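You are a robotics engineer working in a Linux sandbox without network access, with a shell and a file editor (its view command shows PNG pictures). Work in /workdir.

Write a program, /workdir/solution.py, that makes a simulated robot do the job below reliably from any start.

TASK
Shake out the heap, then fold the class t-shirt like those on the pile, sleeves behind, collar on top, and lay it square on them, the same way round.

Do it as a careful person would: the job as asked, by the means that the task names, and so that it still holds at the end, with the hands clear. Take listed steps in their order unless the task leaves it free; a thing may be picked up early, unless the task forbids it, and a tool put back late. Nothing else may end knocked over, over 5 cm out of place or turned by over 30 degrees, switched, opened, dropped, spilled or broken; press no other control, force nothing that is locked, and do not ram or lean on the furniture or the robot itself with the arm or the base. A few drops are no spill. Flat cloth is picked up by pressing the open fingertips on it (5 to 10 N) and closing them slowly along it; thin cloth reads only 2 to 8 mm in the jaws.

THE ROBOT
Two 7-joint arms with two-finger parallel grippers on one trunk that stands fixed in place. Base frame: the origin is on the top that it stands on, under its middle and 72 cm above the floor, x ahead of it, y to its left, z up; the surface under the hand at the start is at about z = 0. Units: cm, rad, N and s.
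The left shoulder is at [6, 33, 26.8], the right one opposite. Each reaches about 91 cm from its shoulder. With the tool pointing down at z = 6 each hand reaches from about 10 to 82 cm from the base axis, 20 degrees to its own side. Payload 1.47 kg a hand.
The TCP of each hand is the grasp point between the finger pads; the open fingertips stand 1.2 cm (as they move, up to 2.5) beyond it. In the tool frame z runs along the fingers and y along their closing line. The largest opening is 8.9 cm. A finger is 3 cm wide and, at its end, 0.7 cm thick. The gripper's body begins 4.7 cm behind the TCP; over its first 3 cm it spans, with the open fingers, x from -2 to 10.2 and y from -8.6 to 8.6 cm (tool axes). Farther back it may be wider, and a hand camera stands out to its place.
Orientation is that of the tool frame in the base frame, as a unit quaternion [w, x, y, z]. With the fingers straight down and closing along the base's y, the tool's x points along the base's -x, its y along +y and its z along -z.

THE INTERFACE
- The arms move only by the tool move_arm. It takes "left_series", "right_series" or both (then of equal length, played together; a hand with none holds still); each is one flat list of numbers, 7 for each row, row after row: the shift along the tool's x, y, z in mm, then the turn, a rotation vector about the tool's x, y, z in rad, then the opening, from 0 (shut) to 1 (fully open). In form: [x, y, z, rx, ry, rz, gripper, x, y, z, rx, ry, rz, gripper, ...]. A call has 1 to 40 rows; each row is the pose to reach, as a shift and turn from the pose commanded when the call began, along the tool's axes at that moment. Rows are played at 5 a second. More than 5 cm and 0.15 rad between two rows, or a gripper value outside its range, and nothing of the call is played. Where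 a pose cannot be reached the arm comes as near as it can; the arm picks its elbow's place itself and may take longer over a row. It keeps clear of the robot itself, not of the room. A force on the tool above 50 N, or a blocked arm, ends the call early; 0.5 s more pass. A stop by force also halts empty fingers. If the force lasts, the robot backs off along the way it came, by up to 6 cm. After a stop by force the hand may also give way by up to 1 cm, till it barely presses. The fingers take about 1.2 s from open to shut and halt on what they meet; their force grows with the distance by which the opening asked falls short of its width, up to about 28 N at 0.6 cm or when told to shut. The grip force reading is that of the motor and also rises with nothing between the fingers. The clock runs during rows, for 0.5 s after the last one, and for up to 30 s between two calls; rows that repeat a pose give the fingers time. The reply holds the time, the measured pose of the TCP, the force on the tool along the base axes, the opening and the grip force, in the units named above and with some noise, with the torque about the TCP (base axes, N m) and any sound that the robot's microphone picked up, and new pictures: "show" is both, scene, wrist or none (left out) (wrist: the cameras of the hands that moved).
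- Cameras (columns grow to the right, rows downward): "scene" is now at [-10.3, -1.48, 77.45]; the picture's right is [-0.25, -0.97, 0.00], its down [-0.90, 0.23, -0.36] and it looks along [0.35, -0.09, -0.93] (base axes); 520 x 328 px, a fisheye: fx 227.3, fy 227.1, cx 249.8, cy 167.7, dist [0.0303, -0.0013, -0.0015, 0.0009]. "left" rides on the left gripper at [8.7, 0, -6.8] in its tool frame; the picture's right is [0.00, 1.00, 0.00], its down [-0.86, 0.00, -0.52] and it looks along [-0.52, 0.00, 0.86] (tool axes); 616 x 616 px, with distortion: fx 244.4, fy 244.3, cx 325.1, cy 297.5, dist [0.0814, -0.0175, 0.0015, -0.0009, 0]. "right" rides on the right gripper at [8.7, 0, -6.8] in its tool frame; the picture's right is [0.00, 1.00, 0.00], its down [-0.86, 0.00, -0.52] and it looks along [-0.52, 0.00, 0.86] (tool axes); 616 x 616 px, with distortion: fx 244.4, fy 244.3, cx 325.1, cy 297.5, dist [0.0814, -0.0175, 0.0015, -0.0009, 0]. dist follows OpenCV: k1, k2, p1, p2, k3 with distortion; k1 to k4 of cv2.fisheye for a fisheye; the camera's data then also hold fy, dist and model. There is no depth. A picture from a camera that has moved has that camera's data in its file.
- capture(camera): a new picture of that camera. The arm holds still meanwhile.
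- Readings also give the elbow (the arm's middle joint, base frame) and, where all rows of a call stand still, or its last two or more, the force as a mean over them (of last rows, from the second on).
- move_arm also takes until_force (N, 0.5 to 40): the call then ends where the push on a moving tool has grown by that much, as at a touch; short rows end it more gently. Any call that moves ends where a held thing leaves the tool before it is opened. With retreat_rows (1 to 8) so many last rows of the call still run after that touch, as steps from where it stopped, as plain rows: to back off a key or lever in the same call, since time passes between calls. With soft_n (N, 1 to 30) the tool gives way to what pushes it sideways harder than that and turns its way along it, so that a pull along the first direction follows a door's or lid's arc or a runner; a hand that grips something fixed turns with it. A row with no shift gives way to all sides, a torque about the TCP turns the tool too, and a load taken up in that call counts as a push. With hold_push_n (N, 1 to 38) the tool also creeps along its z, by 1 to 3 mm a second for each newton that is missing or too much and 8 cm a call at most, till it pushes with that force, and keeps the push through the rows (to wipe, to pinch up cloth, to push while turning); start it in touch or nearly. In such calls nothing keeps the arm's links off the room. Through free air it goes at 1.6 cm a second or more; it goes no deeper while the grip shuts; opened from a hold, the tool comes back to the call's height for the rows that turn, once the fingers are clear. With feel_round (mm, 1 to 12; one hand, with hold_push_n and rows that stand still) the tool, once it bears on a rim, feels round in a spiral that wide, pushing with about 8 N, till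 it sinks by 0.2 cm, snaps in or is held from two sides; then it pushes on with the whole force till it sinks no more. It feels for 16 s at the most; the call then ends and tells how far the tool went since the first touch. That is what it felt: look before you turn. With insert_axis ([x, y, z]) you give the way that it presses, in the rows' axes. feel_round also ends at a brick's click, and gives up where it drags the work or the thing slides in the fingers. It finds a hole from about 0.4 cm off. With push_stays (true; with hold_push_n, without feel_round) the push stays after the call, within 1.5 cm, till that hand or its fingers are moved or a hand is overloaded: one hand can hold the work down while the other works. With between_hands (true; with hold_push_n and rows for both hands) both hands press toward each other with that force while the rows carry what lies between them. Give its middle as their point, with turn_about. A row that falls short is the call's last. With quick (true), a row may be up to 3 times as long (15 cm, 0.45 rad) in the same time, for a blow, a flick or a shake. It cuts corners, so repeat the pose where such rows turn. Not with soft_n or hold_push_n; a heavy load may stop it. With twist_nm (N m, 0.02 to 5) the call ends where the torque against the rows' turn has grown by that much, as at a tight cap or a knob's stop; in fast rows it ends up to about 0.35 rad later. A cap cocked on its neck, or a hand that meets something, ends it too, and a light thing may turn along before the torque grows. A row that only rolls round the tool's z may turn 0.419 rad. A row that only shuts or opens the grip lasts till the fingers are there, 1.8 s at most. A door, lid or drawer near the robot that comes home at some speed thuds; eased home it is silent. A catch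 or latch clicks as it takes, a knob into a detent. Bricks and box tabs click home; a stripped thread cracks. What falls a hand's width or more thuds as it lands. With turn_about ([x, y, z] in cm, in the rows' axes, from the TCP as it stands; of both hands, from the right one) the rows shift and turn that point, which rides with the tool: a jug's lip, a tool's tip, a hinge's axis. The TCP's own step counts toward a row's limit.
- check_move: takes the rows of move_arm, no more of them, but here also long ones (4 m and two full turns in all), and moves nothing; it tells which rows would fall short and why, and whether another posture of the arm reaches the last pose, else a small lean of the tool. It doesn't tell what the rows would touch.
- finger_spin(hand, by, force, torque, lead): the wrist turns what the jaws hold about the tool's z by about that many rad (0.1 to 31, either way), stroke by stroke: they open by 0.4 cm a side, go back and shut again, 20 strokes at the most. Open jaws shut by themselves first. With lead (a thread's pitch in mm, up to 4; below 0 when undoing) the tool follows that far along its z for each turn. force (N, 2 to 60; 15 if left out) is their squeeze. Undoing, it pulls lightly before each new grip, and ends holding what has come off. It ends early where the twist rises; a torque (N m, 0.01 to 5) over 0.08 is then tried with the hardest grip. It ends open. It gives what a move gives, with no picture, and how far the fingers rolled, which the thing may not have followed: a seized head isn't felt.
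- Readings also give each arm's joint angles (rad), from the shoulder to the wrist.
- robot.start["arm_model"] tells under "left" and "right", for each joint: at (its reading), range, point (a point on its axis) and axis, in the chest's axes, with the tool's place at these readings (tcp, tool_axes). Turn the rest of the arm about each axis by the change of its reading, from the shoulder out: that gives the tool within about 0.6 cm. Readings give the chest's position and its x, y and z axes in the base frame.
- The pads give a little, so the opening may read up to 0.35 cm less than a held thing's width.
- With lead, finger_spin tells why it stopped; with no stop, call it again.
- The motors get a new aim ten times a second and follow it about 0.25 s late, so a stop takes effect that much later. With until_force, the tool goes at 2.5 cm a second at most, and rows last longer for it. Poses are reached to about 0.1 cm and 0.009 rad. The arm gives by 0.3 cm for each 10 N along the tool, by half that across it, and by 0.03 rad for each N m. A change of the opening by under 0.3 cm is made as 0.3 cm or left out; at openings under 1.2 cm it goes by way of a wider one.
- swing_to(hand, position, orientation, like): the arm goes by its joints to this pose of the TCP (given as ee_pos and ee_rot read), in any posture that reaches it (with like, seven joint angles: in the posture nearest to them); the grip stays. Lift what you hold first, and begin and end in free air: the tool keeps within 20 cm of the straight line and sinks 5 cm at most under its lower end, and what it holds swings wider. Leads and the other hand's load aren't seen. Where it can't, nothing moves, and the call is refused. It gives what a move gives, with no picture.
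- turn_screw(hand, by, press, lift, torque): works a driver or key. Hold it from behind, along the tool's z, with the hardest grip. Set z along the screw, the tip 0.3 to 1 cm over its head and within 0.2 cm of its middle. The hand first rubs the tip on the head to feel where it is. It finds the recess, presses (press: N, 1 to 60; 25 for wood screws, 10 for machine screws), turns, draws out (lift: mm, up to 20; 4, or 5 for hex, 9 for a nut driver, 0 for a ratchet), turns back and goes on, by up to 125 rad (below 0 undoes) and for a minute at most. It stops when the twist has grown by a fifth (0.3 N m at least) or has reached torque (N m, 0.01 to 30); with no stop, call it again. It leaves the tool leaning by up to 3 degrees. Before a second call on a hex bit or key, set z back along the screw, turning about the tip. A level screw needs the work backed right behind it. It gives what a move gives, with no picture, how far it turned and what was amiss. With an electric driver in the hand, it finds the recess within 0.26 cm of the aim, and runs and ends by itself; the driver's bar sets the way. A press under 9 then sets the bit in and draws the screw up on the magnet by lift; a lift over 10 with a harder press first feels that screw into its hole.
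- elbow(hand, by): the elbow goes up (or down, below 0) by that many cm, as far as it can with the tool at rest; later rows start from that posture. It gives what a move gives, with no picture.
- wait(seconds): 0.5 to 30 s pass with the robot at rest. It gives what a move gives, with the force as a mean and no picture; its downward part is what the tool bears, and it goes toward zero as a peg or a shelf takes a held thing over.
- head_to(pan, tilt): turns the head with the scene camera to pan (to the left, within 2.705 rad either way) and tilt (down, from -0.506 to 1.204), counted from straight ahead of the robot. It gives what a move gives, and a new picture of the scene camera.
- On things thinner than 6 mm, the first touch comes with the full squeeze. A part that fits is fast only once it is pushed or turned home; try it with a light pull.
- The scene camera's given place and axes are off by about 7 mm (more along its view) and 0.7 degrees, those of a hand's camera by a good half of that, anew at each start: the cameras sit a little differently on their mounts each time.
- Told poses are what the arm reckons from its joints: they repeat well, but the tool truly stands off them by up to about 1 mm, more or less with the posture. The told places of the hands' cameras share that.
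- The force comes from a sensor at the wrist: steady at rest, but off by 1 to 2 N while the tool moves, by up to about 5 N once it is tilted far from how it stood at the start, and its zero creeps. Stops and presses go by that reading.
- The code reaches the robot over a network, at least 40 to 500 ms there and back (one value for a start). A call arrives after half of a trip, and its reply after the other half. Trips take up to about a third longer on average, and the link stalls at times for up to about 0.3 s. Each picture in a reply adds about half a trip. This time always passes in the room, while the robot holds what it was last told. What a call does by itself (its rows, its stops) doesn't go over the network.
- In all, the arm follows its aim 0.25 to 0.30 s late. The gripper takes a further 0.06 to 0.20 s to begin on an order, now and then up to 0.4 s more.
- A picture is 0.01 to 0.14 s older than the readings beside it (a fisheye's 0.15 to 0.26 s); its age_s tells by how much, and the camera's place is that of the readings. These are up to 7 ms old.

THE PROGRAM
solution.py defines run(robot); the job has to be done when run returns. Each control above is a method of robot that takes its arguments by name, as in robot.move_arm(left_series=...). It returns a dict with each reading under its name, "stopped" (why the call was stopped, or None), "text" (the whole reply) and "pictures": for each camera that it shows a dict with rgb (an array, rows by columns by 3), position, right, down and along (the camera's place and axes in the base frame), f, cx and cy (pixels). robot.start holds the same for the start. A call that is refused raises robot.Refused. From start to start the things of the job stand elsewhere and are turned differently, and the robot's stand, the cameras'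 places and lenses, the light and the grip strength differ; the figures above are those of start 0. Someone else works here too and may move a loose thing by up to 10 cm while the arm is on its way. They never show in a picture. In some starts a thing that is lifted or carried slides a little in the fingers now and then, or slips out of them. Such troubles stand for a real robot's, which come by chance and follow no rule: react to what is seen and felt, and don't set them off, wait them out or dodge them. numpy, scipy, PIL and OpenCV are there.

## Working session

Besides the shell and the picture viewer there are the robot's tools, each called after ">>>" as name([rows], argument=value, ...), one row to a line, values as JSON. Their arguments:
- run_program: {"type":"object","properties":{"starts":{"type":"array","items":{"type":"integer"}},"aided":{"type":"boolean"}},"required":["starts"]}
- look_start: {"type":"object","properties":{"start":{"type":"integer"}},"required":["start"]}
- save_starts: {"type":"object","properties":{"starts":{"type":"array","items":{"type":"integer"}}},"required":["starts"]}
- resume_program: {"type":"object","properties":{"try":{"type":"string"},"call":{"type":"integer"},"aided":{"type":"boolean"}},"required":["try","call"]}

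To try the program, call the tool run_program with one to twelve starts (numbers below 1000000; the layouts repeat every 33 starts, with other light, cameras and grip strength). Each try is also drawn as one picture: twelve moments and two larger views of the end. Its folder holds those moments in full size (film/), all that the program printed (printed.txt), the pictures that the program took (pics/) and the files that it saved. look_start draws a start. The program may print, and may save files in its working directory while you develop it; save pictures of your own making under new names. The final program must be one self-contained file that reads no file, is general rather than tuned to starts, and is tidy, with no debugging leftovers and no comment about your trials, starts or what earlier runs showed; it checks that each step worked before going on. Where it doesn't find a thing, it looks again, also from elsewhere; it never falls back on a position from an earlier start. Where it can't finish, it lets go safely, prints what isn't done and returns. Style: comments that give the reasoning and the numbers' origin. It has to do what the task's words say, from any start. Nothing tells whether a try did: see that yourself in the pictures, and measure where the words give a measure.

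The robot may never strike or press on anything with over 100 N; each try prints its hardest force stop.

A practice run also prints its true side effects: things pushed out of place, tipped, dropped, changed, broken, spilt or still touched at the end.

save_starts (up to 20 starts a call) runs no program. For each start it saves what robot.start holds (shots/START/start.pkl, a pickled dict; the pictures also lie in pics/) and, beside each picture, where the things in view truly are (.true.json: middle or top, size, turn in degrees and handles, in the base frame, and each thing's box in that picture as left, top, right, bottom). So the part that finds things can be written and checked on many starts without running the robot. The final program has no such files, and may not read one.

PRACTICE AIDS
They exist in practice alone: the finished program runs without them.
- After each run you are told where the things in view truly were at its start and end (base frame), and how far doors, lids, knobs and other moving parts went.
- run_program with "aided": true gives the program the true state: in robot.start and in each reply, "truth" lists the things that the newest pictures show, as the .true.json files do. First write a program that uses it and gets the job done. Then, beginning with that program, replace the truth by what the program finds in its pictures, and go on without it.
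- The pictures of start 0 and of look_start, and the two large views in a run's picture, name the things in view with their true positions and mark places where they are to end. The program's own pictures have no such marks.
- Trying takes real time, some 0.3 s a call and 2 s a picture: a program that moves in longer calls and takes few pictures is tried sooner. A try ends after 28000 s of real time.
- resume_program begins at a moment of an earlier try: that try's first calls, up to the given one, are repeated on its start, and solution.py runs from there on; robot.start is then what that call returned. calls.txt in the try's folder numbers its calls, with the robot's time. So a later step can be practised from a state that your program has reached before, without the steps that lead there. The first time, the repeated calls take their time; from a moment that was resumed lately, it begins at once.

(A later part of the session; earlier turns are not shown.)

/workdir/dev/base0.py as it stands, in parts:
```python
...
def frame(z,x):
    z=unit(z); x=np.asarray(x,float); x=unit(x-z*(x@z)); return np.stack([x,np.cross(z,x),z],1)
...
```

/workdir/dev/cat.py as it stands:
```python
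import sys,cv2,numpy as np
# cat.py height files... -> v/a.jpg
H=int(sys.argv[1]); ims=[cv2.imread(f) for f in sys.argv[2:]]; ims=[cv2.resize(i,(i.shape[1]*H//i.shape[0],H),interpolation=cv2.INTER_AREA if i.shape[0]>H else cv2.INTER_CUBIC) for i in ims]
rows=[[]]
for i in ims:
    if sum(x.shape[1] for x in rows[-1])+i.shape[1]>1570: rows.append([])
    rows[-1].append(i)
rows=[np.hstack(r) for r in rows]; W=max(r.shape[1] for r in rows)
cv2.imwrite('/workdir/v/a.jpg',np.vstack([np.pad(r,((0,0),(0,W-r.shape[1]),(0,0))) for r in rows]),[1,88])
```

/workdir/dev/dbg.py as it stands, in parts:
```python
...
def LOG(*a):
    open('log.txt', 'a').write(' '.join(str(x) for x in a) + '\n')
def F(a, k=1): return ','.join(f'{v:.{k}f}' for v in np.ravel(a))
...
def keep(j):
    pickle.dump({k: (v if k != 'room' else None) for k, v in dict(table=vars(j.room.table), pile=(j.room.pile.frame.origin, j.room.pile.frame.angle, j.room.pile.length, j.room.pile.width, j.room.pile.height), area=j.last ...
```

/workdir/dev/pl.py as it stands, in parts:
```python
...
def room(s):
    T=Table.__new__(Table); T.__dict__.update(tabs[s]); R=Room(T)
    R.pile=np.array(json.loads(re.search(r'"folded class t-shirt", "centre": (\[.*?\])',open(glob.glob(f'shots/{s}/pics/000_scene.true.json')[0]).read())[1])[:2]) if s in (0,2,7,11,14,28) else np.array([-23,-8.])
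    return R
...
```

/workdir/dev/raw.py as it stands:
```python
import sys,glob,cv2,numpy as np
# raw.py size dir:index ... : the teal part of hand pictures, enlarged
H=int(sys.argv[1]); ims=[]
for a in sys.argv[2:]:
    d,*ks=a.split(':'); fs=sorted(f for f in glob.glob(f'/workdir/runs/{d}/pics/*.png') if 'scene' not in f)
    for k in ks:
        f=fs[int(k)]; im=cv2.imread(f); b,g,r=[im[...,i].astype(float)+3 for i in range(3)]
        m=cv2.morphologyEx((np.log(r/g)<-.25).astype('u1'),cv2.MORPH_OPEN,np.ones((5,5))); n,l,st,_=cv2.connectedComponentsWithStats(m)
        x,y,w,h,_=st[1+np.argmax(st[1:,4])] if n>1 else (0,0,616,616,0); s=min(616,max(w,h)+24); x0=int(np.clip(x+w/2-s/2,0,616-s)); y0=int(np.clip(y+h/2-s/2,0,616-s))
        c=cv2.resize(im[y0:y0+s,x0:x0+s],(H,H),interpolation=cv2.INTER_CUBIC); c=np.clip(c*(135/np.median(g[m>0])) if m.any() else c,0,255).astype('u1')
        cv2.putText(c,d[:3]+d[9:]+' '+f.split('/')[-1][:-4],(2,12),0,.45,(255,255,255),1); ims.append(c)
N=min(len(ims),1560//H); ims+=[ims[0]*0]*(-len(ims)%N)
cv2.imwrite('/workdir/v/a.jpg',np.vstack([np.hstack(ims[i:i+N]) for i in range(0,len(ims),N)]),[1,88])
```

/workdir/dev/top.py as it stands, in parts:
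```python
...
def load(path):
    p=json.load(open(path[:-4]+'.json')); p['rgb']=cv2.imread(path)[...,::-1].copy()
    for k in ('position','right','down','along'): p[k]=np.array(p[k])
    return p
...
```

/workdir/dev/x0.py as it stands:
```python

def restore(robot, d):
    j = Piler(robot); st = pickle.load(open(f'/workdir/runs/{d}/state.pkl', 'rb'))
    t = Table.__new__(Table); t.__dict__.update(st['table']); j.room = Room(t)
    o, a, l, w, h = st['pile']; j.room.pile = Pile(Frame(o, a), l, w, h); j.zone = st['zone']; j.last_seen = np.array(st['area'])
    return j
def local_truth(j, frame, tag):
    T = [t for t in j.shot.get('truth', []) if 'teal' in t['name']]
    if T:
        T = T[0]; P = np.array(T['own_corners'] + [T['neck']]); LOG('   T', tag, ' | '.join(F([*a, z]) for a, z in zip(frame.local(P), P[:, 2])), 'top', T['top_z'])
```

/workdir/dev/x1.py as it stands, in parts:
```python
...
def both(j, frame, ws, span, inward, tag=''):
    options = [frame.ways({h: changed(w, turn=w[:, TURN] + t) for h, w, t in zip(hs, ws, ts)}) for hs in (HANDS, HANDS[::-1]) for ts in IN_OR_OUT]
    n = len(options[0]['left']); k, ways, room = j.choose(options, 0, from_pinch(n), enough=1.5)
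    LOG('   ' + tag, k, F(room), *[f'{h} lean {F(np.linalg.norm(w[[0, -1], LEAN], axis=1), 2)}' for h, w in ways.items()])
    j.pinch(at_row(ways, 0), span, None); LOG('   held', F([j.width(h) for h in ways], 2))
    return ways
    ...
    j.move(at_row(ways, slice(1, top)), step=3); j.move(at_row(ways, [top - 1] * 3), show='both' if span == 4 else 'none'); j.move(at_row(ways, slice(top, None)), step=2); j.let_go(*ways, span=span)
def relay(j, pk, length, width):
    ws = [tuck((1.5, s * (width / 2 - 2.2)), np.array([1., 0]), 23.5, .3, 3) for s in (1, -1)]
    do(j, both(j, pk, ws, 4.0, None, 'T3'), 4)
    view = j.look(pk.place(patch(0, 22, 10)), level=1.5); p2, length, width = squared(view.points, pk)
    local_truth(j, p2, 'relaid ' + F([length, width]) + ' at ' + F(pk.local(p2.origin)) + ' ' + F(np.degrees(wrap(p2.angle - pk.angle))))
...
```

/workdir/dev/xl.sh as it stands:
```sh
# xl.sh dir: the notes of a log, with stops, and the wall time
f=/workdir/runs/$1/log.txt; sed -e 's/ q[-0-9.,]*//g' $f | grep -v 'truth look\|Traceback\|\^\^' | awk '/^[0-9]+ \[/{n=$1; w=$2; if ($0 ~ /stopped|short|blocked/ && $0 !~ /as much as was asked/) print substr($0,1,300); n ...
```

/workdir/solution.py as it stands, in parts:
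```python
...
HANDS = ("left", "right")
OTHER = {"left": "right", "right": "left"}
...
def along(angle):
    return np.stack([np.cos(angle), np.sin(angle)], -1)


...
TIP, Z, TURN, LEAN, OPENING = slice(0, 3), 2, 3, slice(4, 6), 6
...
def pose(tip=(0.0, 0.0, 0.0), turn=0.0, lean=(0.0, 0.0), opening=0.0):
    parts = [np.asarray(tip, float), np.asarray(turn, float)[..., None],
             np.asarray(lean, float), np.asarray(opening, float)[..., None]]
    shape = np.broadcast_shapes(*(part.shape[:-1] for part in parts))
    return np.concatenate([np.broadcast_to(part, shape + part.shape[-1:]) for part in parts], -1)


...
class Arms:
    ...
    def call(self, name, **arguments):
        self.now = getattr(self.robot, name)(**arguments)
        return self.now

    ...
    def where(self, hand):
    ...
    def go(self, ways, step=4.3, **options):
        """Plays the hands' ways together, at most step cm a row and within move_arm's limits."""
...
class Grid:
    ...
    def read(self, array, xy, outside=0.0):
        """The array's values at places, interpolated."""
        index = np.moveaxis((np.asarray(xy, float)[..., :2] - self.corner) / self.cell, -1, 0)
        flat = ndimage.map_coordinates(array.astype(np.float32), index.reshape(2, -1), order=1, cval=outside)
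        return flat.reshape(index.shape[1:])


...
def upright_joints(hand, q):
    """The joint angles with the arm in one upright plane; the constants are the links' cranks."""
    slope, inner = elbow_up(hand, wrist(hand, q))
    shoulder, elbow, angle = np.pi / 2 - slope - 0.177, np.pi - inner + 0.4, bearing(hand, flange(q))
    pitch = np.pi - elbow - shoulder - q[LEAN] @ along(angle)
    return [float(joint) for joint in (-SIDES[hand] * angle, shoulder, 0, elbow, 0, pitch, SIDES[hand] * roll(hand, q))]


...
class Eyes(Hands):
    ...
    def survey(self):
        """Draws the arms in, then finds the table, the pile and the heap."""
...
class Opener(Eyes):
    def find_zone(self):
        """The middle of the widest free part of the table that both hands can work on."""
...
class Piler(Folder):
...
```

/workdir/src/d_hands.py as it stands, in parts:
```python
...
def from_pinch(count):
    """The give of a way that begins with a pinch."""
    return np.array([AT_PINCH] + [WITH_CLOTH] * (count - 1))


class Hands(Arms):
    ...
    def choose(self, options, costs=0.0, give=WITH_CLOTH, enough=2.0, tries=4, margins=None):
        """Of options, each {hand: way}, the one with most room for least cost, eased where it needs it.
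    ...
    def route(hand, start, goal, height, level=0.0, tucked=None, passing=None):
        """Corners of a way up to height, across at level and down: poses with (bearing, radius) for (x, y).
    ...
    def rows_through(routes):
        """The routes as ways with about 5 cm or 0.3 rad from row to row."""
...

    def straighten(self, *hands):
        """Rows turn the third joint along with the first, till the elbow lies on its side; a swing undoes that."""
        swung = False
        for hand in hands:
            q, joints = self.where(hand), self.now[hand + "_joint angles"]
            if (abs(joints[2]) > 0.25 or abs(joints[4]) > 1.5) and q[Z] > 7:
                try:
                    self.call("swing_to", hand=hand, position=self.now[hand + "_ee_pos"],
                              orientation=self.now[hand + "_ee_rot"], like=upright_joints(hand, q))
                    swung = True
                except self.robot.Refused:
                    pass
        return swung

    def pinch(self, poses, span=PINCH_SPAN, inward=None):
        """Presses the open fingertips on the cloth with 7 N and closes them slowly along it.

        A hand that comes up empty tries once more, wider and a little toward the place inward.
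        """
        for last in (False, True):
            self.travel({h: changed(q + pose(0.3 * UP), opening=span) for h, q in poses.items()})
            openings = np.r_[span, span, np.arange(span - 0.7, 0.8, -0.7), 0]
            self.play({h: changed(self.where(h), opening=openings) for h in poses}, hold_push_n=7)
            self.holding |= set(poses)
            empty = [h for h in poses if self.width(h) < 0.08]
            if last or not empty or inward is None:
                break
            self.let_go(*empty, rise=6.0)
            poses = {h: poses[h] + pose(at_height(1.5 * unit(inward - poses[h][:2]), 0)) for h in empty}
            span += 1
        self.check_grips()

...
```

View /workdir/v/a.jpg

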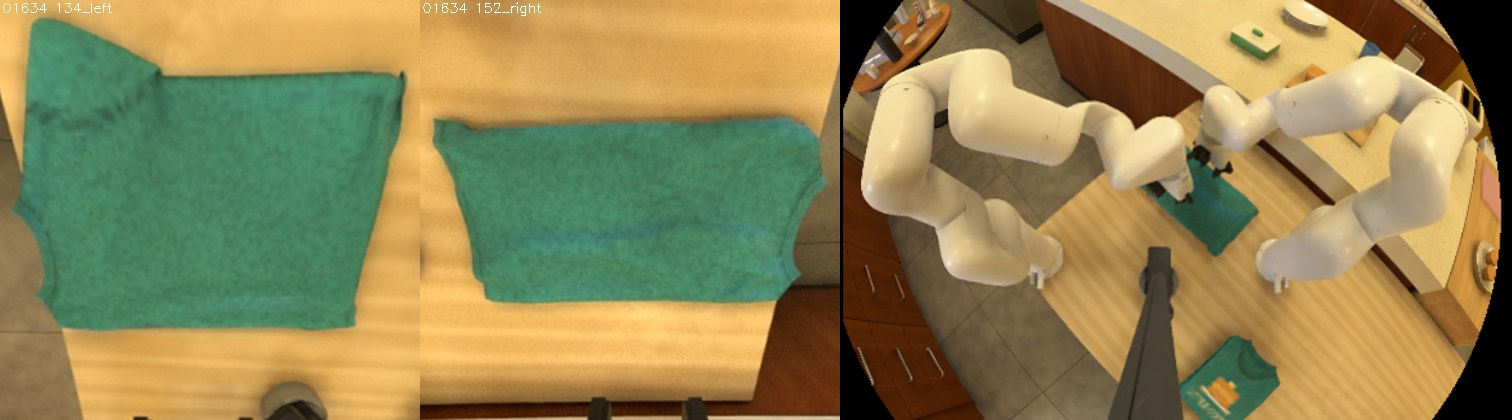

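```bash
cd /workdir; python3 - <<'E'
p='src/d_hands.py'; s=open(p).read()
a=s.index('    def straighten(self'); b=s.index('    def pinch(self')
s=s[:a]+'''    def straighten(self, *hands):
        """Rows turn the third joint along with the first, till the elbow lies on its side; swings undo that.

        The tool strays during a swing, by the square of its size, so it goes in steps of half a radian.
        """
        swung = False
        for hand in hands:
            q, joints = self.where(hand), np.array(self.now[hand + "_joint angles"])
            if (abs(joints[2]) > 0.25 or abs(joints[4]) > 1.5) and q[Z] > 7:
                tool = {"position": self.now[hand + "_ee_pos"], "orientation": self.now[hand + "_ee_rot"]}
                for like in np.linspace(joints, upright_joints(hand, q), 2 + int(abs(joints[2]) / 0.5))[1:]:
                    try:
                        self.call("swing_to", hand=hand, like=like.tolist(), **tool)
                        swung = True
                    except self.robot.Refused:
                        break
        return swung

'''+s[b:]
open(p,'w').write(s)
p='dev/x1.py'; s=open(p).read()
s=s.replace("j.choose(options, 0, from_pinch(n), enough=1.5)","j.choose(options, [3 * sum(along(o[h][0, TURN]) @ (o[OTHER[h]] - o[h])[0, :2] > 0 for h in HANDS) * (span == 4) for o in options], from_pinch(n), enough=1.5)")
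s=s.replace("    relay(j, pk, length, width)\n","""    relay(j, pk, length, width)
    j.go({'left': j.rows_through({'left': j.route('left', j.where('left'), pose((-10, 18, 30), 0), 30, 30, 21.)})['left'][1:]}, step=8, quick=True)
    r = j.call('elbow', hand='left', by=30); LOG(r['text'][:400])
""")
open(p,'w').write(s)
E
cat src/*.py dev/dbg.py dev/x0.py dev/x1.py > solution.py
```

```text
(no output)
```

>>> resume_program(try="010_start34", call=83, aided=true)

```text
start 34: the program ran to its end; ended at 375 s after 75 calls; force stops 0; side effects: none; picture: runs/017_start34/film.png
truly, at the start (base frame, cm): teal class t-shirt middle [20.2, 1.6, 3.2], its own corners (two of the hem, then the upper outer ends) [[14.1, 6.7, 0.1], [20.0, 2.3, 0.1], [17.2, -9.0, 0.1], [21.4, 11.0, 0.1]], the middle of its top edge [24.9, -5.7, 0.5], 21% lying open
truly, at the end (base frame, cm): teal class t-shirt middle [30.9, -5.6, 1.2], its own corners (two of the hem, then the upper outer ends) [[40.4, -3.1, 0.9], [28.9, 6.1, 1.0], [33.6, 1.7, 0.7], [36.3, -2.1, 0.5]], the middle of its top edge [39.4, 1.2, 0.3], 33% lying open
```

```bash
cd /workdir; d=runs/017_start34; sh dev/xl.sh 017_start34 | grep -v File | head -22; grep '^[0-9]' $d/log.txt | tail -2 | cut -c1-250;  ls $d/pics | grep png | tr '\n' ' '
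```

```text
@5 T flat 41.3,31.1 1.4,-16.1,1.3 | 0.3,14.1,0.1 | 35.7,16.0,0.1 | 34.9,-15.0,0.1 | 40.9,-0.5,0.2 top 2.0
@5 pinch 9.7,9.7 38.5
@5 side 4 1.4 right lean 0.01,0.37 left lean 0.00,0.50
@12 held 0.40,0.40
@22 T side -13.5,12.1,-13.7,11.7,-13.8,11.7,-16.5,11.6,-16.9,11.9 1.2,-14.8,1.2 | -0.5,9.2,1.1 | 33.0,-1.5,0.1 | 34.9,-13.7,0.1 | 40.8,1.8,0.2 top 2.4
@22 pinch -7.2,-7.5 39.1
@22 side 6 1.4 right lean 0.08,0.25 left lean 0.00,0.25
@30 held 0.56,0.40
@40 T side -8.5,10.4,-8.6,10.3,-8.7,10.3,-9.1,10.0,-9.5,10.2 0.6,-2.6,0.2 | -0.3,7.8,1.1 | 32.9,-1.8,0.1 | 31.1,-4.1,0.1 | 40.9,-0.8,0.2 top 2.6
@40 strip 42.9,19.1,-9.4,9.5
@40 half 1 1.3 left lean 0.01,0.30 right lean 0.00,0.30
@46 held 0.52,0.44
@57 T packet 22.5,21.9 fold at -2.9 17.2,-5.8,0.8 | 16.7,9.2,0.9 | 17.3,2.1,0.7 | 15.2,-1.8,0.5 | 21.6,-1.7,0.2 top 3.8
@57 T3 1 1.3 left lean 0.00,0.27 right lean 0.00,0.30
@63 held 0.72,0.60
@72 T relaid 22.2,21.9 at -3.7,-0.0 -1.1 18.9,-5.2,0.9 | 16.9,9.4,1.0 | 17.3,2.9,0.7 | 16.6,-1.7,0.5 | 21.2,-1.4,0.3 top 3.6
@75 t: 375.0
@75 left_ee_pos: [-9.99, 17.89, 32.75]
@75 left_ee_rot: [0.002, 1.0, 0.003, -0.001]
@75 left_wrist_force: [0.3, -0.1, -0.5]
@75 left_wrist_torque: [0.0, 0.04, -0.01]
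@75 left_grip_width: 0.0
74 [610 t=372.8 c=3] run<run L -10.0,17.9,30.0,0.0,-0.0,-0.0 w0.0 F-1 q0.6,-1.6,0.5,2.3,0.7,2.2,1.1 R 30.6,-11.1,23.0,-0.8,-0.0,-0.0 w3.08 F0 q0.7,-0.5,0.0,2.4,0.0,1.2,1.5  
75 [611 t=375.0 c=3] run<run L -10.0,17.9,30.0,0.0,-0.0,-0.0 w0.0 F-0 q2.1,-0.9,0.2,2.5,0.1,1.6,2.2 R 30.6,-11.1,23.0,-0.8,-0.0,-0.0 w3.08 F-0 q0.7,-0.5,0.0,2.4,0.0,1.2,1.5  
110_left.png 114_left.png 116_left.png 136_left.png 157_right.png 165_left.png 165_right.png 165_scene.png 174_right.png 176_right.png 184_left.png 184_right.png 184_scene.png 190_right.png 193_right.png 
```

```bash
cd /workdir; d=runs/017_start34/pics; python3 dev/raw.py 390 017_start34:4:8:12; cp v/a.jpg v/b.jpg; python3 dev/cat.py 390 v/b.jpg $d/165_left.png $d/165_right.png $d/184_left.png $d/184_right.png $d/184_scene.png
```

```text
(no output)
```

View /workdir/v/a.jpg

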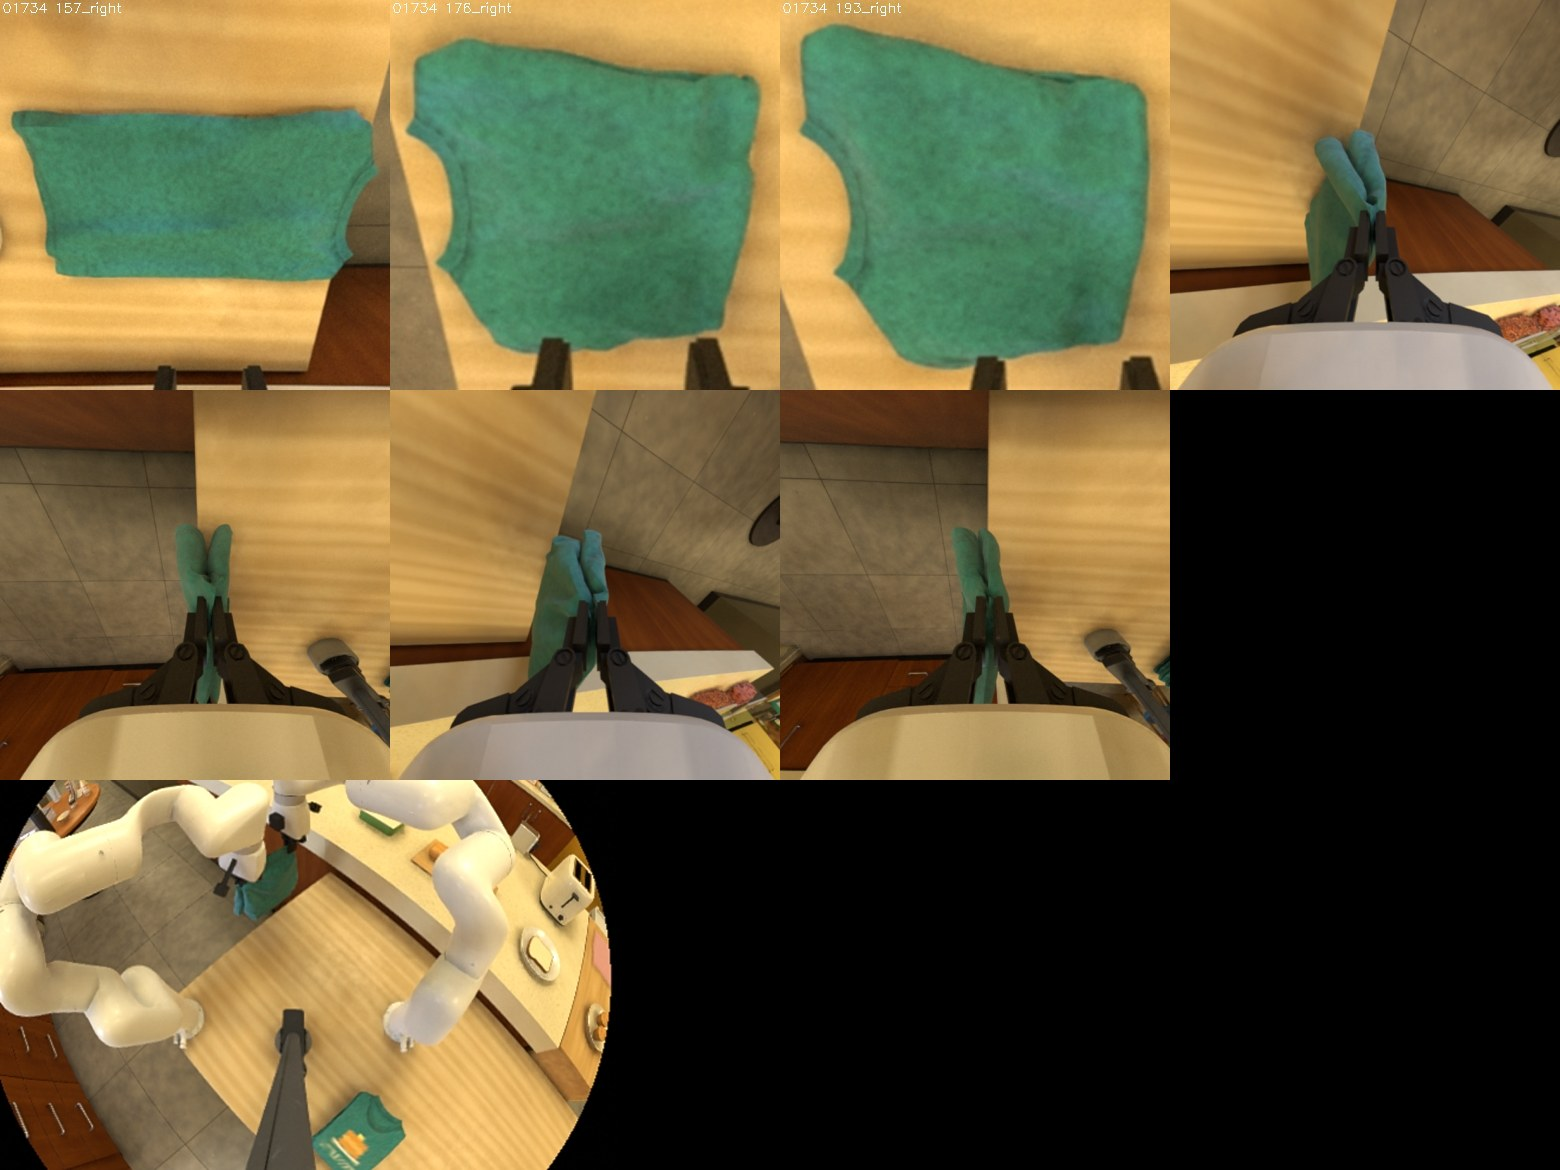

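```bash
cd /workdir; cat dev/mock.py; python3 - <<'E'
import json,glob,numpy as np
for s in range(33):
    T=None
    for f in glob.glob(f'/workdir/shots/{s}/pics/*.true.json'):
        d=json.load(open(f)); d=d if isinstance(d,list) else d.get('things',d)
        for t in d:
            if 'folded' in t['name']: T=t
    print(s, T and {k:T[k] for k in T if k in('middle','turn','turned','turn_deg')}, end=' | ')
E
```

```text
import sys,pickle,os,json,re,glob,time
# mock.py layout [pile x,y,deg] [k=v ...]: the geometry of a run, with cloth that does what it should
S=int(sys.argv[1]); tag=sys.argv[1]; os.makedirs(f'/tmp/mock{tag}',exist_ok=True)
code=open('/workdir/solution.py').read(); os.chdir(f'/tmp/mock{tag}'); os.system('rm -f *')
exec(code)
VAR=dict(a.split('=') for a in sys.argv[2:] if '=' in a)
tabs=pickle.load(open('/workdir/dev/tabs.pkl','rb'))
for f in glob.glob('/workdir/runs/0*/state.pkl'):
    n=int(f.split('start')[1].split('/')[0])%33
    if n not in tabs: tabs[n]=pickle.load(open(f,'rb'))['table']
for n in (8,9): tabs.setdefault(n,tabs[13])
PILES={1:(-26.7,-18,-47),3:(-20,-16.3,-70),4:(-18.4,-13.7,-25),5:(-19.7,-14.2,-74),6:(-24.7,-9.8,-30),8:(-22.3,-9.5,-12),9:(-20.2,-7.3,-39),10:(-23.4,-3.1,-66),12:(-19.3,-10.6,-15),13:(-21.6,-9.3,-33),15:(-16.3,-10.3,-51)}
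for f in glob.glob(f'/workdir/shots/{S}/pics/*.true.json'):
    for t in json.load(open(f))['things']:
        if 'folded' in t['name']: PILES[S]=(*t.get('centre',t.get('middle'))[:2],t['yaw']+90)
famA=S in (0,2,7,11,14,28)
P=PILES.get(S,(-23,-8,-45)); P=[eval(a) for a in sys.argv[2:] if ',' in a][0] if any(',' in a for a in sys.argv[2:]) else P
PF=Frame(P[:2],np.radians(P[2]))
CL=[np.array([43,-38.] if famA else [20,2.])+along(np.arange(12)*np.pi/6)*[9,11]]
def inside(poly,xy):
    g=Grid((0,0),100,.25); im=np.zeros(g.xy.shape[:2],'u1'); cv2.fillPoly(im,[np.round((poly-g.corner)/.25)[:,::-1].astype('i4')],1); i=np.clip(((xy-g.corner)/.25).astype(int),0,799); return im[i[...,0],i[...,1]]>0
class Rob:
    class Refused(Exception): pass
    def __init__(s):
        s.start=pickle.load(open(f'/workdir/shots/{S}/start.pkl','rb')); s.now=dict(s.start); s.a=Arms(s); s.turn={h:s.a.where(h)[TURN] for h in HANDS}; s.t0=time.process_time(); s.T=0
    def reply(s,dt): s.T+=dt; s.now=dict(s.now,t=s.T+time.process_time()-s.t0,stopped=None,text=''); return s.now
    def move_arm(s,show=None,quick=False,**k):
        s.a.now=s.now; s.now=dict(s.now)
        for h in HANDS:
            if h+'_series' not in k: continue
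            rows=np.reshape(k[h+'_series'],(-1,7)); p,ax=s.a.measured(h); lim=3 if quick else 1
            d=np.diff(np.r_[np.zeros((1,7)),rows],axis=0); assert np.linalg.norm(d[:,:3],axis=1).max()<=50*lim and len(rows)<=40
            prev=Rotation.identity()
            for r in rows:
                R=Rotation.from_rotvec(r[3:6]); assert (prev.inv()*R).magnitude()<=.15*lim,(prev.inv()*R).magnitude(); prev=R
                A=ax@R.as_matrix(); lean=unit(A[:2,2])*np.arccos(min(1,-A[2,2])); up=Rotation.from_rotvec(at_height(left_of(lean),0)).as_matrix()@A
                s.turn[h]+=wrap(heading(up[:,0])-s.turn[h]); q=p+ax@r[:3]/10; b=bearing(h,q-24.7*A[:,2])
                if abs(s.turn[h]-b)>3.05 and s.T>4: LOG('!! roll',h,s.turn[h]-b)
            x,y,z,w=Rotation.from_matrix(A).as_quat(); s.now[h+'_ee_pos']=list(q); s.now[h+'_ee_rot']=[w,x,y,z]; s.now[h+'_grip_width']=round(max(rows[-1,6]*8.9,.4),1)
            s.now[h+'_joint angles']=[0]*6+[(s.turn[h]-b)*SIDES[h]]
        return s.reply(len(rows)*.2+.8)
    def check_move(s,**k): return {'text':'every row is in reach','every row is in reach':1}
    def swing_to(s,**k): return s.reply(1)
    def wait(s,seconds): return s.reply(seconds)
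    def head_to(s,**k): return s.reply(2)
    def capture(s,camera):
        t=time.process_time()
        s.a.now=s.now; p,ax=s.a.measured(camera); pic=dict(s.start['pictures'][camera]); pic.update(position=p+ax@[8.7,0,-6.8],right=ax@[0,1,0],down=ax@unit([-.86,0,-.52]),along=ax@unit([-.52,0,.86]),dist=[0]*5)
        v,u=np.mgrid[:616,:616].astype('f4'); rays=pic['along']+((u-pic['cx'])/pic['f'])[...,None]*pic['right']+((v-pic['cy'])/pic['fy'])[...,None]*pic['down']
        hit=lambda z:(pic['position']+rays*((z-pic['position'][2])/np.minimum(rays[...,2:],-.05)))[...,:2]
        im=np.zeros((616,616,3),'u1')+np.array([190,150,85],'u1'); im[inside(CL[0],hit(.8))]=(45,100,80)
        l=PF.local(hit(5.8)); im[(abs(l[...,0])<10.9)&(abs(l[...,1])<9)]=(45,100,80); im[(abs(l[...,0]+5)<3)&(abs(l[...,1])<4)]=(210,130,40)
        pic['rgb']=im; s.t0+=time.process_time()-t; return dict(s.reply(.4),pictures={camera:pic})
def sym(p): p=np.array(p,float); return np.r_[p,p[::-1]*[1,-1]]
def tinit(self,v): self.__dict__.update(tabs[S])
Table.__init__=tinit
Eyes.cloth_on_table=lambda self,s:[Grid(CL[0].mean(0),8,1).xy.reshape(-1,2)[::2],PF.place(patch(-11,11,9)).repeat(9,0)]
def hook(cls,name,f):
    o=getattr(cls,name)
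    def wrapper(self,*a,**k): f(self,*a,**k); return o(self,*a,**k)
    setattr(cls,name,wrapper)
def put(p): CL[0]=p
hook(Opener,'draw_out',lambda j,h,w:put(j.drawing[h].place(sym([(-5,1),(5,7),(30,2)]))))
cnt=[0]
def sp(j):
    cnt[0]+=1; CL[0]=j.spreading[0].place(sym([(-1,15),(18,15),(24,22),(27,20)]) if cnt[0]>1 else np.array([(1,8),(22,22),(27,20),(27,-20),(22,-22)]))
hook(Opener,'spread',sp)
T=sym([(-1,5),(3,15),(7,23),(15,20),(15,15.3),(40,15.3)])
def lk(j,expected,*a,**k):
    if who(1)=='lay_by_hem':
        lk.k=getattr(lk,'k',0)+1
        f=min([p[0] for p in j.laying.values()],key=lambda f:np.abs(f.place(SHIRT)-expected).sum()); put(f.place(T)); lk.f=f; lk.n=0
    if who(1)=='fold_sides':
        lk.n+=1; put(lk.f.place(np.clip(T,[-9,-9.4],[99,99 if lk.n==1 else 9.4])))
    if who(1)=='fold_in_half': put(lk.f.place(np.clip(T,[-9,-9.4],[20.5,9.4])))
_who=who
def who(n=2): return _who(n,('go','play','call','move','_logged','who','wrapper','lk'))
hook(Eyes,'look',lk)
hook(Piler,'push',lambda j,frames,*a:put(frames[-1].place(sym([(-10.7,9.4),(10.7,9.4)]))))
_l=Layer.lay_by_hem
def lay(j,view,*a):
    up='face' in VAR
    if getattr(lk,'k',0):
        key,pl=[(k,p) for k,p in j.laying.items() if p[0] is lk.f][0]; up=key!=pl[1]
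    if up: view.orange=lambda:view.mask
    r=_l(j,view,*a); LOG('laid_',r[1]); return r
Layer.lay_by_hem=lay
ident=lambda r:S
PUSH=[]
hook(Eyes,'survey',lambda j:globals().__setitem__('J',j))
after(Hands,'choose',lambda j,r,*a:who(1)=='push' and PUSH.extend(r[1].values()))
after(Room,'best_frame',lambda j,r,*a:LOG('bf',F(r[1])))
run(Rob())
if 'J' in globals():
    H=300; g=Grid((0,0) if famA else (8,-2),62,124/H); t=J.room.table; im=np.full(g.xy.shape[:2]+(3,),60,'u1')
    im[t.inside(g.xy)>0]=(110,170,210); im[t.from_walls(g.xy)+3<0]=(200,200,200); im[J.room.pile.outside(g.xy)<0]=(80,130,30)
    PX=lambda p:tuple(int(v) for v in ((np.asarray(p)[:2]-g.corner)/g.cell)[::-1])
    for h in HANDS: cv2.circle(im,PX(SHOULDER[h]),int(6.5/g.cell),(255,255,255),-1)
    cv2.circle(im,PX((0,0)),int(4.3/g.cell),(0,0,0),-1)
    poly=lambda p,c,cl=True:cv2.polylines(im,[np.array([PX(q) for q in p])],cl,c,1)
    poly(PF.place([(0,0),(11,0)]),(0,0,0))
    for s,(f,*_) in J.laying.items(): poly(f.place(T),(255,0,0) if s>0 else (0,0,255))
    poly(J.spreading[0].place(sym([(-1,15),(18,15),(24,22),(27,20)])),(0,255,255))
    for w in PUSH:
        for q in w[::3]: poly(Frame(q[:2],q[3]).place(sym([(-10.7,9.4),(10.7,9.4)])),(0,90,0))
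    if hasattr(J,'slung'):
        for h,w in J.slung.items():
            for q in w: poly([q[:2],flange(q)[:2]],(255,0,255) if h=='left' else (255,255,255))
    im=np.ascontiguousarray(im[::-1,::-1]); cv2.putText(im,tag,(2,14),0,.5,(0,0,255),2); cv2.imwrite('plan.png',im)
0 {} | 1 None | 2 {} | 3 None | 4 None | 5 None | 6 None | 7 {} | 8 None | 9 None | 10 None | 11 {} | 12 None | 13 None | 14 {} | 15 None | 16 None | 17 None | 18 None | 19 None | 20 None | 21 None | 22 None | 23 None | 24 None | 25 None | 26 None | 27 None | 28 {} | 29 None | 30 None | 31 None | 32 None | 
```

```bash
cd /workdir; cat > dev/e13.py <<'E'

@guarded
def run(robot):
    j = Piler(robot); j.survey(); p = j.room.pile; j.zone = j.find_zone(); keep(j)
    LOG('pile', F(p.frame.origin), F(np.degrees(p.frame.angle)), F([p.length, p.width, p.height]))
E
cat src/*.py dev/dbg.py dev/e13.py > solution.py; grep -h 'flat ' runs/012_*/log.txt | cut -c1-120 | head -30
```

```text
68 [1001 t=169.2 c=11] lay_by_hem<lay_flat L -16.1,24.4,42.1,-3.1,0.0,0.0 w0.4 F-0 q2.6,-0.7,0.1,2.0,0.1,1.9,-0.4 R -45.
69 [1051 t=174.7 c=11] lay_by_hem<lay_flat L -14.7,-1.3,0.5,-3.1,0.1,-0.0 w0.4 F0 q0.1,-0.4,2.1,2.5,0.4,0.6,-1.2 R -43.8
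81 [1221 t=206.9 c=13] lay_by_hem<lay_flat L -43.0,24.4,44.0,-1.7,-0.2,0.1 w0.32 F1 q2.4,0.0,0.5,1.3,0.2,1.6,1.2 R -45.7
84 [1343 t=218.4 c=13] lay_by_hem<lay_flat L -10.3,20.9,0.5,-1.7,-0.0,0.0 w0.32 F1 q2.8,-0.5,-0.6,3.2,-0.6,0.5,1.1 R -13
   notflat 32.8,35.3 area 1038 print 0 17,17,18,18,17,17,16,16,15 16,17,17,18,18,18,18,18,17
101 [1544 t=262.8 c=16] lay_by_hem<lay_flat L -43.1,23.7,43.9,-1.7,-0.2,0.1 w0.16 F-0 q0.8,-0.6,1.3,1.3,0.9,1.9,0.8 R -4
104 [1621 t=272.2 c=16] lay_by_hem<lay_flat L -11.9,20.7,2.1,-1.7,0.0,0.0 w0.16 F0 q-0.2,0.6,2.6,3.1,-0.5,0.6,1.2 R -12.
112 [1821 t=305.5 c=17] lay_by_hem<lay_flat L -42.9,23.7,43.9,-1.7,-0.2,0.1 w0.24 F0 q0.8,-0.8,1.1,1.3,1.0,2.0,0.7 R -45
114 [1889 t=314.6 c=17] lay_by_hem<lay_flat L -11.8,20.5,2.1,-1.7,0.0,0.0 w0.24 F0 q-0.2,0.6,2.6,3.1,-0.5,0.6,1.2 R -12.
124 [1975 t=339.4 c=18] lay_by_hem<lay_flat L -17.8,24.4,42.1,-3.1,0.0,0.0 w0.24 F-0 q2.4,-0.6,0.2,1.9,0.1,1.9,-0.5 R -4
125 [2009 t=344.5 c=18] lay_by_hem<lay_flat L -16.3,-1.4,0.5,-3.1,0.0,-0.0 w0.24 F0 q0.2,-0.5,2.0,2.4,0.7,0.6,-1.4 R -42
79 [982 t=177.5 c=11] lay_by_hem<lay_flat L 20.6,4.4,43.9,-0.7,-0.0,0.0 w0.32 F-0 q1.1,-0.4,-0.0,1.7,-0.0,1.8,0.4 R 41.1
81 [1045 t=184.9 c=11] lay_by_hem<lay_flat L 7.4,-12.0,0.5,-0.7,0.0,0.0 w0.32 F2 q1.4,0.3,0.1,2.3,-0.1,0.5,0.9 R 27.9,-2
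   notflat 40.8,31.3 area 1311 print 26 16,16,16,16,16,16,19,22,19 16,16,16,16,16,16,18,19,19
94 [1230 t=218.9 c=12] lay_by_hem<lay_flat L 20.5,4.0,44.0,-0.7,-0.0,0.0 w0.35 F-0 q1.0,-0.4,0.1,1.7,0.0,1.8,0.4 R 41.5,
97 [1332 t=229.6 c=12] lay_by_hem<lay_flat L 7.2,-11.9,0.6,-0.7,0.0,0.0 w0.35 F4 q1.3,0.3,0.3,2.3,-0.2,0.5,1.0 R 28.1,-2
   notflat 38.7,31.6 area 1252 print 0 16,15,16,16,16,16,18,19,18 15,16,16,16,16,18,20,22,19
106 [1485 t=252.5 c=13] lay_by_hem<lay_flat L 20.3,4.4,44.0,-0.7,0.0,0.0 w0.4 F-0 q1.2,-0.4,-0.0,1.7,-0.0,1.8,0.5 R 41.4
108 [1567 t=260.6 c=14] lay_by_hem<lay_flat L 7.2,-11.8,0.5,-0.7,0.0,0.0 w0.4 F2 q1.5,0.3,0.1,2.3,-0.0,0.5,0.9 R 28.0,-2
   notflat 39.4,31.2 area 1253 print 0 16,16,16,16,16,17,18,19,19 17,16,16,16,16,18,20,22,18
87 [1105 t=224.8 c=15] lay_by_hem<lay_flat L 20.1,14.0,44.1,-0.6,0.0,0.0 w0.29 F0 q1.5,-0.7,-0.3,1.9,-0.2,1.9,0.6 R 42.5
90 [1197 t=235.8 c=15] lay_by_hem<lay_flat L 8.1,-3.2,0.5,-0.6,-0.2,0.1 w0.29 F0 q1.3,0.1,0.1,2.5,0.3,0.6,0.5 R 30.2,-19
   notflat 38.9,23.2 area 973 print 0 14,14,13,12,10,10,9,13,15 15,14,11,10,11,13,16,17,18
102 [1361 t=272.9 c=17] lay_by_hem<lay_flat L 21.7,12.9,44.0,-0.6,0.0,-0.0 w0.24 F-0 q-0.0,-0.8,0.4,1.9,0.3,1.9,-0.2 R 4
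105 [1440 t=283.1 c=17] lay_by_hem<lay_flat L 9.4,-4.0,0.5,-0.7,-0.0,-0.0 w0.24 F0 q1.3,0.1,0.2,2.6,0.1,0.4,0.7 R 29.0,-
   notflat 40.3,26.2 area 1034 print 0 14,14,13,13,12,12,12,12,13 15,14,13,13,13,12,15,18,16
117 [1598 t=319.2 c=18] lay_by_hem<lay_flat L 28.4,24.4,43.9,-2.8,0.0,0.1 w0.36 F-0 q0.9,-0.7,-0.2,1.9,-0.2,1.9,-2.1 R 5
119 [1666 t=326.4 c=18] lay_by_hem<lay_flat L 40.0,-6.4,0.5,-2.8,0.2,-0.1 w0.36 F1 q1.1,0.4,-0.2,2.3,0.1,0.3,-2.1 R 17.1
   notflat 38.5,26.9 area 975 print 0 15,14,14,13,13,12,14,13,12 14,14,13,13,12,12,15,17,15
    flat = j.lay_flat(j.look(j.last_seen, level=2.0)); break
```

>>> run_program(starts=[16,17,18,19,20,21,22,23,24,25,26,27])

```text
start 16: the program ran to its end; ended at 37 s after 22 calls; force stops 0; side effects: none; picture: runs/018_start16/film.png
truly, at the start (base frame, cm): teal class t-shirt middle [21.3, 21.5, 3.2], its own corners (two of the hem, then the upper outer ends) [[16.6, 27.9, 0.1], [21.2, 22.2, 0.1], [15.7, 12.0, 0.1], [24.8, 30.3, 0.1]], the middle of its top edge [24.0, 13.2, 0.5], 21% lying open
truly, at the end (base frame, cm): teal class t-shirt middle [21.3, 21.5, 3.2], its own corners (two of the hem, then the upper outer ends) [[16.6, 27.9, 0.1], [21.2, 22.2, 0.1], [15.7, 12.0, 0.1], [24.8, 30.3, 0.1]], the middle of its top edge [24.0, 13.2, 0.5], 21% lying open; folded class t-shirt middle [-23.7, -7.3, 5.2], turned -138.0 degrees; folded class t-shirt middle [-23.8, -7.5, 3.1], turned -137.0 degrees; folded class t-shirt middle [-23.9, -8.1, 1.0], turned -139.0 degrees

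start 17: the program ran to its end; ended at 40 s after 28 calls; force stops 0; side effects: none; picture: runs/018_start17/film.png
truly, at the start (base frame, cm): teal class t-shirt middle [17.2, 8.6, 3.2], its own corners (two of the hem, then the upper outer ends) [[11.1, 13.7, 0.1], [16.9, 9.3, 0.1], [14.1, -2.0, 0.1], [18.4, 18.0, 0.1]], the middle of its top edge [21.8, 1.2, 0.5], 21% lying open
truly, at the end (base frame, cm): teal class t-shirt middle [17.2, 8.6, 3.2], its own corners (two of the hem, then the upper outer ends) [[11.1, 13.7, 0.1], [16.9, 9.3, 0.1], [14.1, -2.0, 0.1], [18.4, 18.0, 0.1]], the middle of its top edge [21.8, 1.2, 0.5], 21% lying open; folded class t-shirt middle [-28.2, -4.3, 5.2], turned -107.0 degrees; folded class t-shirt middle [-28.4, -4.6, 3.1], turned -106.0 degrees; folded class t-shirt middle [-28.2, -5.0, 1.0], turned -108.0 degrees

start 18: the program ran to its end; ended at 41 s after 22 calls; force stops 0; side effects: none; picture: runs/018_start18/film.png
truly, at the start (base frame, cm): teal class t-shirt middle [26.2, 10.6, 3.2], its own corners (two of the hem, then the upper outer ends) [[21.4, 16.9, 0.1], [26.2, 11.4, 0.1], [20.9, 1.0, 0.1], [29.5, 19.5, 0.1]], the middle of its top edge [29.1, 2.4, 0.5], 21% lying open
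truly, at the end (base frame, cm): teal class t-shirt middle [26.2, 10.6, 3.2], its own corners (two of the hem, then the upper outer ends) [[21.4, 16.9, 0.1], [26.2, 11.4, 0.1], [20.9, 1.0, 0.1], [29.5, 19.5, 0.1]], the middle of its top edge [29.1, 2.4, 0.5], 21% lying open; folded class t-shirt middle [-20.2, -10.5, 5.2], turned -138.0 degrees; folded class t-shirt middle [-20.3, -10.7, 3.1], turned -137.0 degrees; folded class t-shirt middle [-20.4, -11.3, 1.0], turned -138.0 degrees

start 19: the program ran to its end; ended at 39 s after 23 calls; force stops 0; side effects: none; picture: runs/018_start19/film.png
truly, at the start (base frame, cm): teal class t-shirt middle [22.6, 14.6, 3.2], its own corners (two of the hem, then the upper outer ends) [[15.8, 18.6, 0.1], [22.2, 15.2, 0.1], [21.2, 3.6, 0.1], [22.3, 24.0, 0.1]], the middle of its top edge [28.3, 8.0, 0.5], 21% lying open
truly, at the end (base frame, cm): teal class t-shirt middle [22.6, 14.6, 3.2], its own corners (two of the hem, then the upper outer ends) [[15.8, 18.6, 0.1], [22.2, 15.2, 0.1], [21.2, 3.6, 0.1], [22.3, 24.0, 0.1]], the middle of its top edge [28.3, 8.0, 0.5], 21% lying open; folded class t-shirt middle [-27.5, -9.4, 5.2], turned -158.0 degrees; folded class t-shirt middle [-27.5, -9.2, 3.1], turned -158.0 degrees

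start 20: the program ran to its end; ended at 43 s after 20 calls; force stops 0; side effects: none; picture: runs/018_start20/film.png
truly, at the start (base frame, cm): teal class t-shirt middle [22.9, 18.4, 3.2], its own corners (two of the hem, then the upper outer ends) [[16.9, 23.6, 0.1], [22.7, 19.2, 0.1], [19.7, 7.9, 0.1], [24.2, 27.8, 0.1]], the middle of its top edge [27.4, 11.0, 0.5], 21% lying open
truly, at the end (base frame, cm): teal class t-shirt middle [22.9, 18.4, 3.2], its own corners (two of the hem, then the upper outer ends) [[16.9, 23.6, 0.1], [22.7, 19.2, 0.1], [19.7, 7.9, 0.1], [24.2, 27.8, 0.1]], the middle of its top edge [27.4, 11.0, 0.5], 21% lying open; folded class t-shirt middle [-21.9, -10.3, 5.2], turned -137.0 degrees; folded class t-shirt middle [-21.9, -10.4, 3.1], turned -136.0 degrees; folded class t-shirt middle [-22.0, -11.0, 1.0], turned -138.0 degrees

start 21: the program ran to its end; ended at 36 s after 22 calls; force stops 0; side effects: none; picture: runs/018_start21/film.png
truly, at the start (base frame, cm): teal class t-shirt middle [27.5, 9.5, 3.2], its own corners (two of the hem, then the upper outer ends) [[22.4, 15.6, 0.1], [27.4, 10.3, 0.1], [22.5, -0.3, 0.1], [30.4, 18.5, 0.1]], the middle of its top edge [30.7, 1.4, 0.5], 21% lying open
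truly, at the end (base frame, cm): teal class t-shirt middle [27.5, 9.5, 3.2], its own corners (two of the hem, then the upper outer ends) [[22.4, 15.6, 0.1], [27.4, 10.3, 0.1], [22.5, -0.3, 0.1], [30.4, 18.5, 0.1]], the middle of its top edge [30.7, 1.4, 0.5], 21% lying open; folded class t-shirt middle [-17.6, -9.3, 5.2], turned -125.0 degrees; folded class t-shirt middle [-17.0, -9.2, 3.1], turned -124.0 degrees; folded class t-shirt middle [-16.9, -9.7, 1.0], turned -126.0 degrees

start 22: the program ran to its end; ended at 36 s after 20 calls; force stops 0; side effects: none; picture: runs/018_start22/film.png
truly, at the start (base frame, cm): teal class t-shirt middle [24.8, 13.1, 3.2], its own corners (two of the hem, then the upper outer ends) [[17.8, 16.8, 0.1], [24.4, 13.7, 0.1], [23.9, 2.1, 0.1], [24.1, 22.5, 0.1]], the middle of its top edge [30.8, 6.8, 0.5], 20% lying open
truly, at the end (base frame, cm): teal class t-shirt middle [24.8, 13.1, 3.2], its own corners (two of the hem, then the upper outer ends) [[17.8, 16.8, 0.1], [24.4, 13.7, 0.1], [23.9, 2.1, 0.1], [24.1, 22.5, 0.1]], the middle of its top edge [30.8, 6.8, 0.5], 20% lying open; folded class t-shirt middle [-21.8, -6.2, 5.2], turned -156.0 degrees; folded class t-shirt middle [-22.0, -6.2, 3.1], turned -155.0 degrees; folded class t-shirt middle [-22.0, -6.6, 1.0], turned -157.0 degrees

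start 23: the program ran to its end; ended at 34 s after 18 calls; force stops 0; side effects: none; picture: runs/018_start23/film.png
truly, at the start (base frame, cm): teal class t-shirt middle [19.4, -0.5, 3.2], its own corners (two of the hem, then the upper outer ends) [[13.8, 5.2, 0.1], [19.2, 0.2, 0.1], [15.1, -10.7, 0.1], [21.6, 8.7, 0.1]], the middle of its top edge [23.1, -8.4, 0.5], 21% lying open
truly, at the end (base frame, cm): teal class t-shirt middle [19.4, -0.5, 3.2], its own corners (two of the hem, then the upper outer ends) [[13.8, 5.2, 0.1], [19.2, 0.2, 0.1], [15.1, -10.7, 0.1], [21.6, 8.7, 0.1]], the middle of its top edge [23.1, -8.4, 0.5], 21% lying open; folded class t-shirt middle [-23.9, -15.3, 5.2], turned -126.0 degrees; folded class t-shirt middle [-23.3, -15.2, 3.1], turned -125.0 degrees

start 24: the program ran to its end; ended at 38 s after 23 calls; force stops 0; side effects: none; picture: runs/018_start24/film.png
truly, at the start (base frame, cm): teal class t-shirt middle [16.6, 9.1, 3.2], its own corners (two of the hem, then the upper outer ends) [[12.9, 16.1, 0.1], [16.6, 9.9, 0.1], [9.6, 0.5, 0.1], [21.3, 17.3, 0.1]], the middle of its top edge [18.0, 0.5, 0.5], 21% lying open
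truly, at the end (base frame, cm): teal class t-shirt middle [16.6, 9.1, 3.2], its own corners (two of the hem, then the upper outer ends) [[12.9, 16.1, 0.1], [16.6, 9.9, 0.1], [9.6, 0.5, 0.1], [21.3, 17.3, 0.1]], the middle of its top edge [18.0, 0.5, 0.5], 21% lying open; folded class t-shirt middle [-18.7, -12.6, 5.2], turned -149.0 degrees; folded class t-shirt middle [-19.1, -13.0, 3.1], turned -148.0 degrees; folded class t-shirt middle [-19.1, -13.4, 1.0], turned -150.0 degrees

start 25: the program ran to its end; ended at 42 s after 21 calls; force stops 0; side effects: none; picture: runs/018_start25/film.png
truly, at the start (base frame, cm): teal class t-shirt middle [21.9, 6.9, 3.2], its own corners (two of the hem, then the upper outer ends) [[15.8, 11.9, 0.1], [21.7, 7.6, 0.1], [18.9, -3.8, 0.1], [23.0, 16.3, 0.1]], the middle of its top edge [26.6, -0.5, 0.5], 21% lying open
truly, at the end (base frame, cm): teal class t-shirt middle [21.9, 6.9, 3.2], its own corners (two of the hem, then the upper outer ends) [[15.8, 11.9, 0.1], [21.7, 7.6, 0.1], [18.9, -3.8, 0.1], [23.0, 16.3, 0.1]], the middle of its top edge [26.6, -0.5, 0.5], 21% lying open; folded class t-shirt middle [-25.2, -8.1, 5.2], turned -119.0 degrees; folded class t-shirt middle [-24.9, -8.1, 3.1], turned -119.0 degrees; folded class t-shirt middle [-24.6, -8.5, 1.0], turned -120.0 degrees

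start 26: the program ran to its end; ended at 40 s after 25 calls; force stops 0; side effects: none; picture: runs/018_start26/film.png
truly, at the start (base frame, cm): teal class t-shirt middle [22.2, 17.9, 3.2], its own corners (two of the hem, then the upper outer ends) [[17.2, 24.1, 0.1], [22.1, 18.7, 0.1], [17.0, 8.1, 0.1], [25.3, 26.8, 0.1]], the middle of its top edge [25.2, 9.8, 0.5], 21% lying open
truly, at the end (base frame, cm): teal class t-shirt middle [22.2, 17.9, 3.2], its own corners (two of the hem, then the upper outer ends) [[17.2, 24.1, 0.1], [22.1, 18.7, 0.1], [17.0, 8.1, 0.1], [25.3, 26.8, 0.1]], the middle of its top edge [25.2, 9.8, 0.5], 21% lying open; folded class t-shirt middle [-26.0, -2.0, 5.2], turned -118.0 degrees; folded class t-shirt middle [-25.8, -2.0, 3.1], turned -118.0 degrees; folded class t-shirt middle [-25.5, -2.4, 1.0], turned -119.0 degrees

start 27: the program ran to its end; ended at 42 s after 21 calls; force stops 0; side effects: none; picture: runs/018_start27/film.png
truly, at the start (base frame, cm): teal class t-shirt middle [21.0, 4.8, 3.2], its own corners (two of the hem, then the upper outer ends) [[14.4, 9.2, 0.1], [20.7, 5.5, 0.1], [19.1, -6.1, 0.1], [21.2, 14.3, 0.1]], the middle of its top edge [26.4, -2.0, 0.5], 21% lying open
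truly, at the end (base frame, cm): teal class t-shirt middle [21.0, 4.8, 3.2], its own corners (two of the hem, then the upper outer ends) [[14.4, 9.2, 0.1], [20.7, 5.5, 0.1], [19.1, -6.1, 0.1], [21.2, 14.3, 0.1]], the middle of its top edge [26.4, -2.0, 0.5], 21% lying open; folded class t-shirt middle [-22.4, -6.2, 5.2], turned -116.0 degrees; folded class t-shirt middle [-22.4, -6.4, 3.1], turned -116.0 degrees; folded class t-shirt middle [-22.1, -6.8, 1.0], turned -117.0 degrees
```

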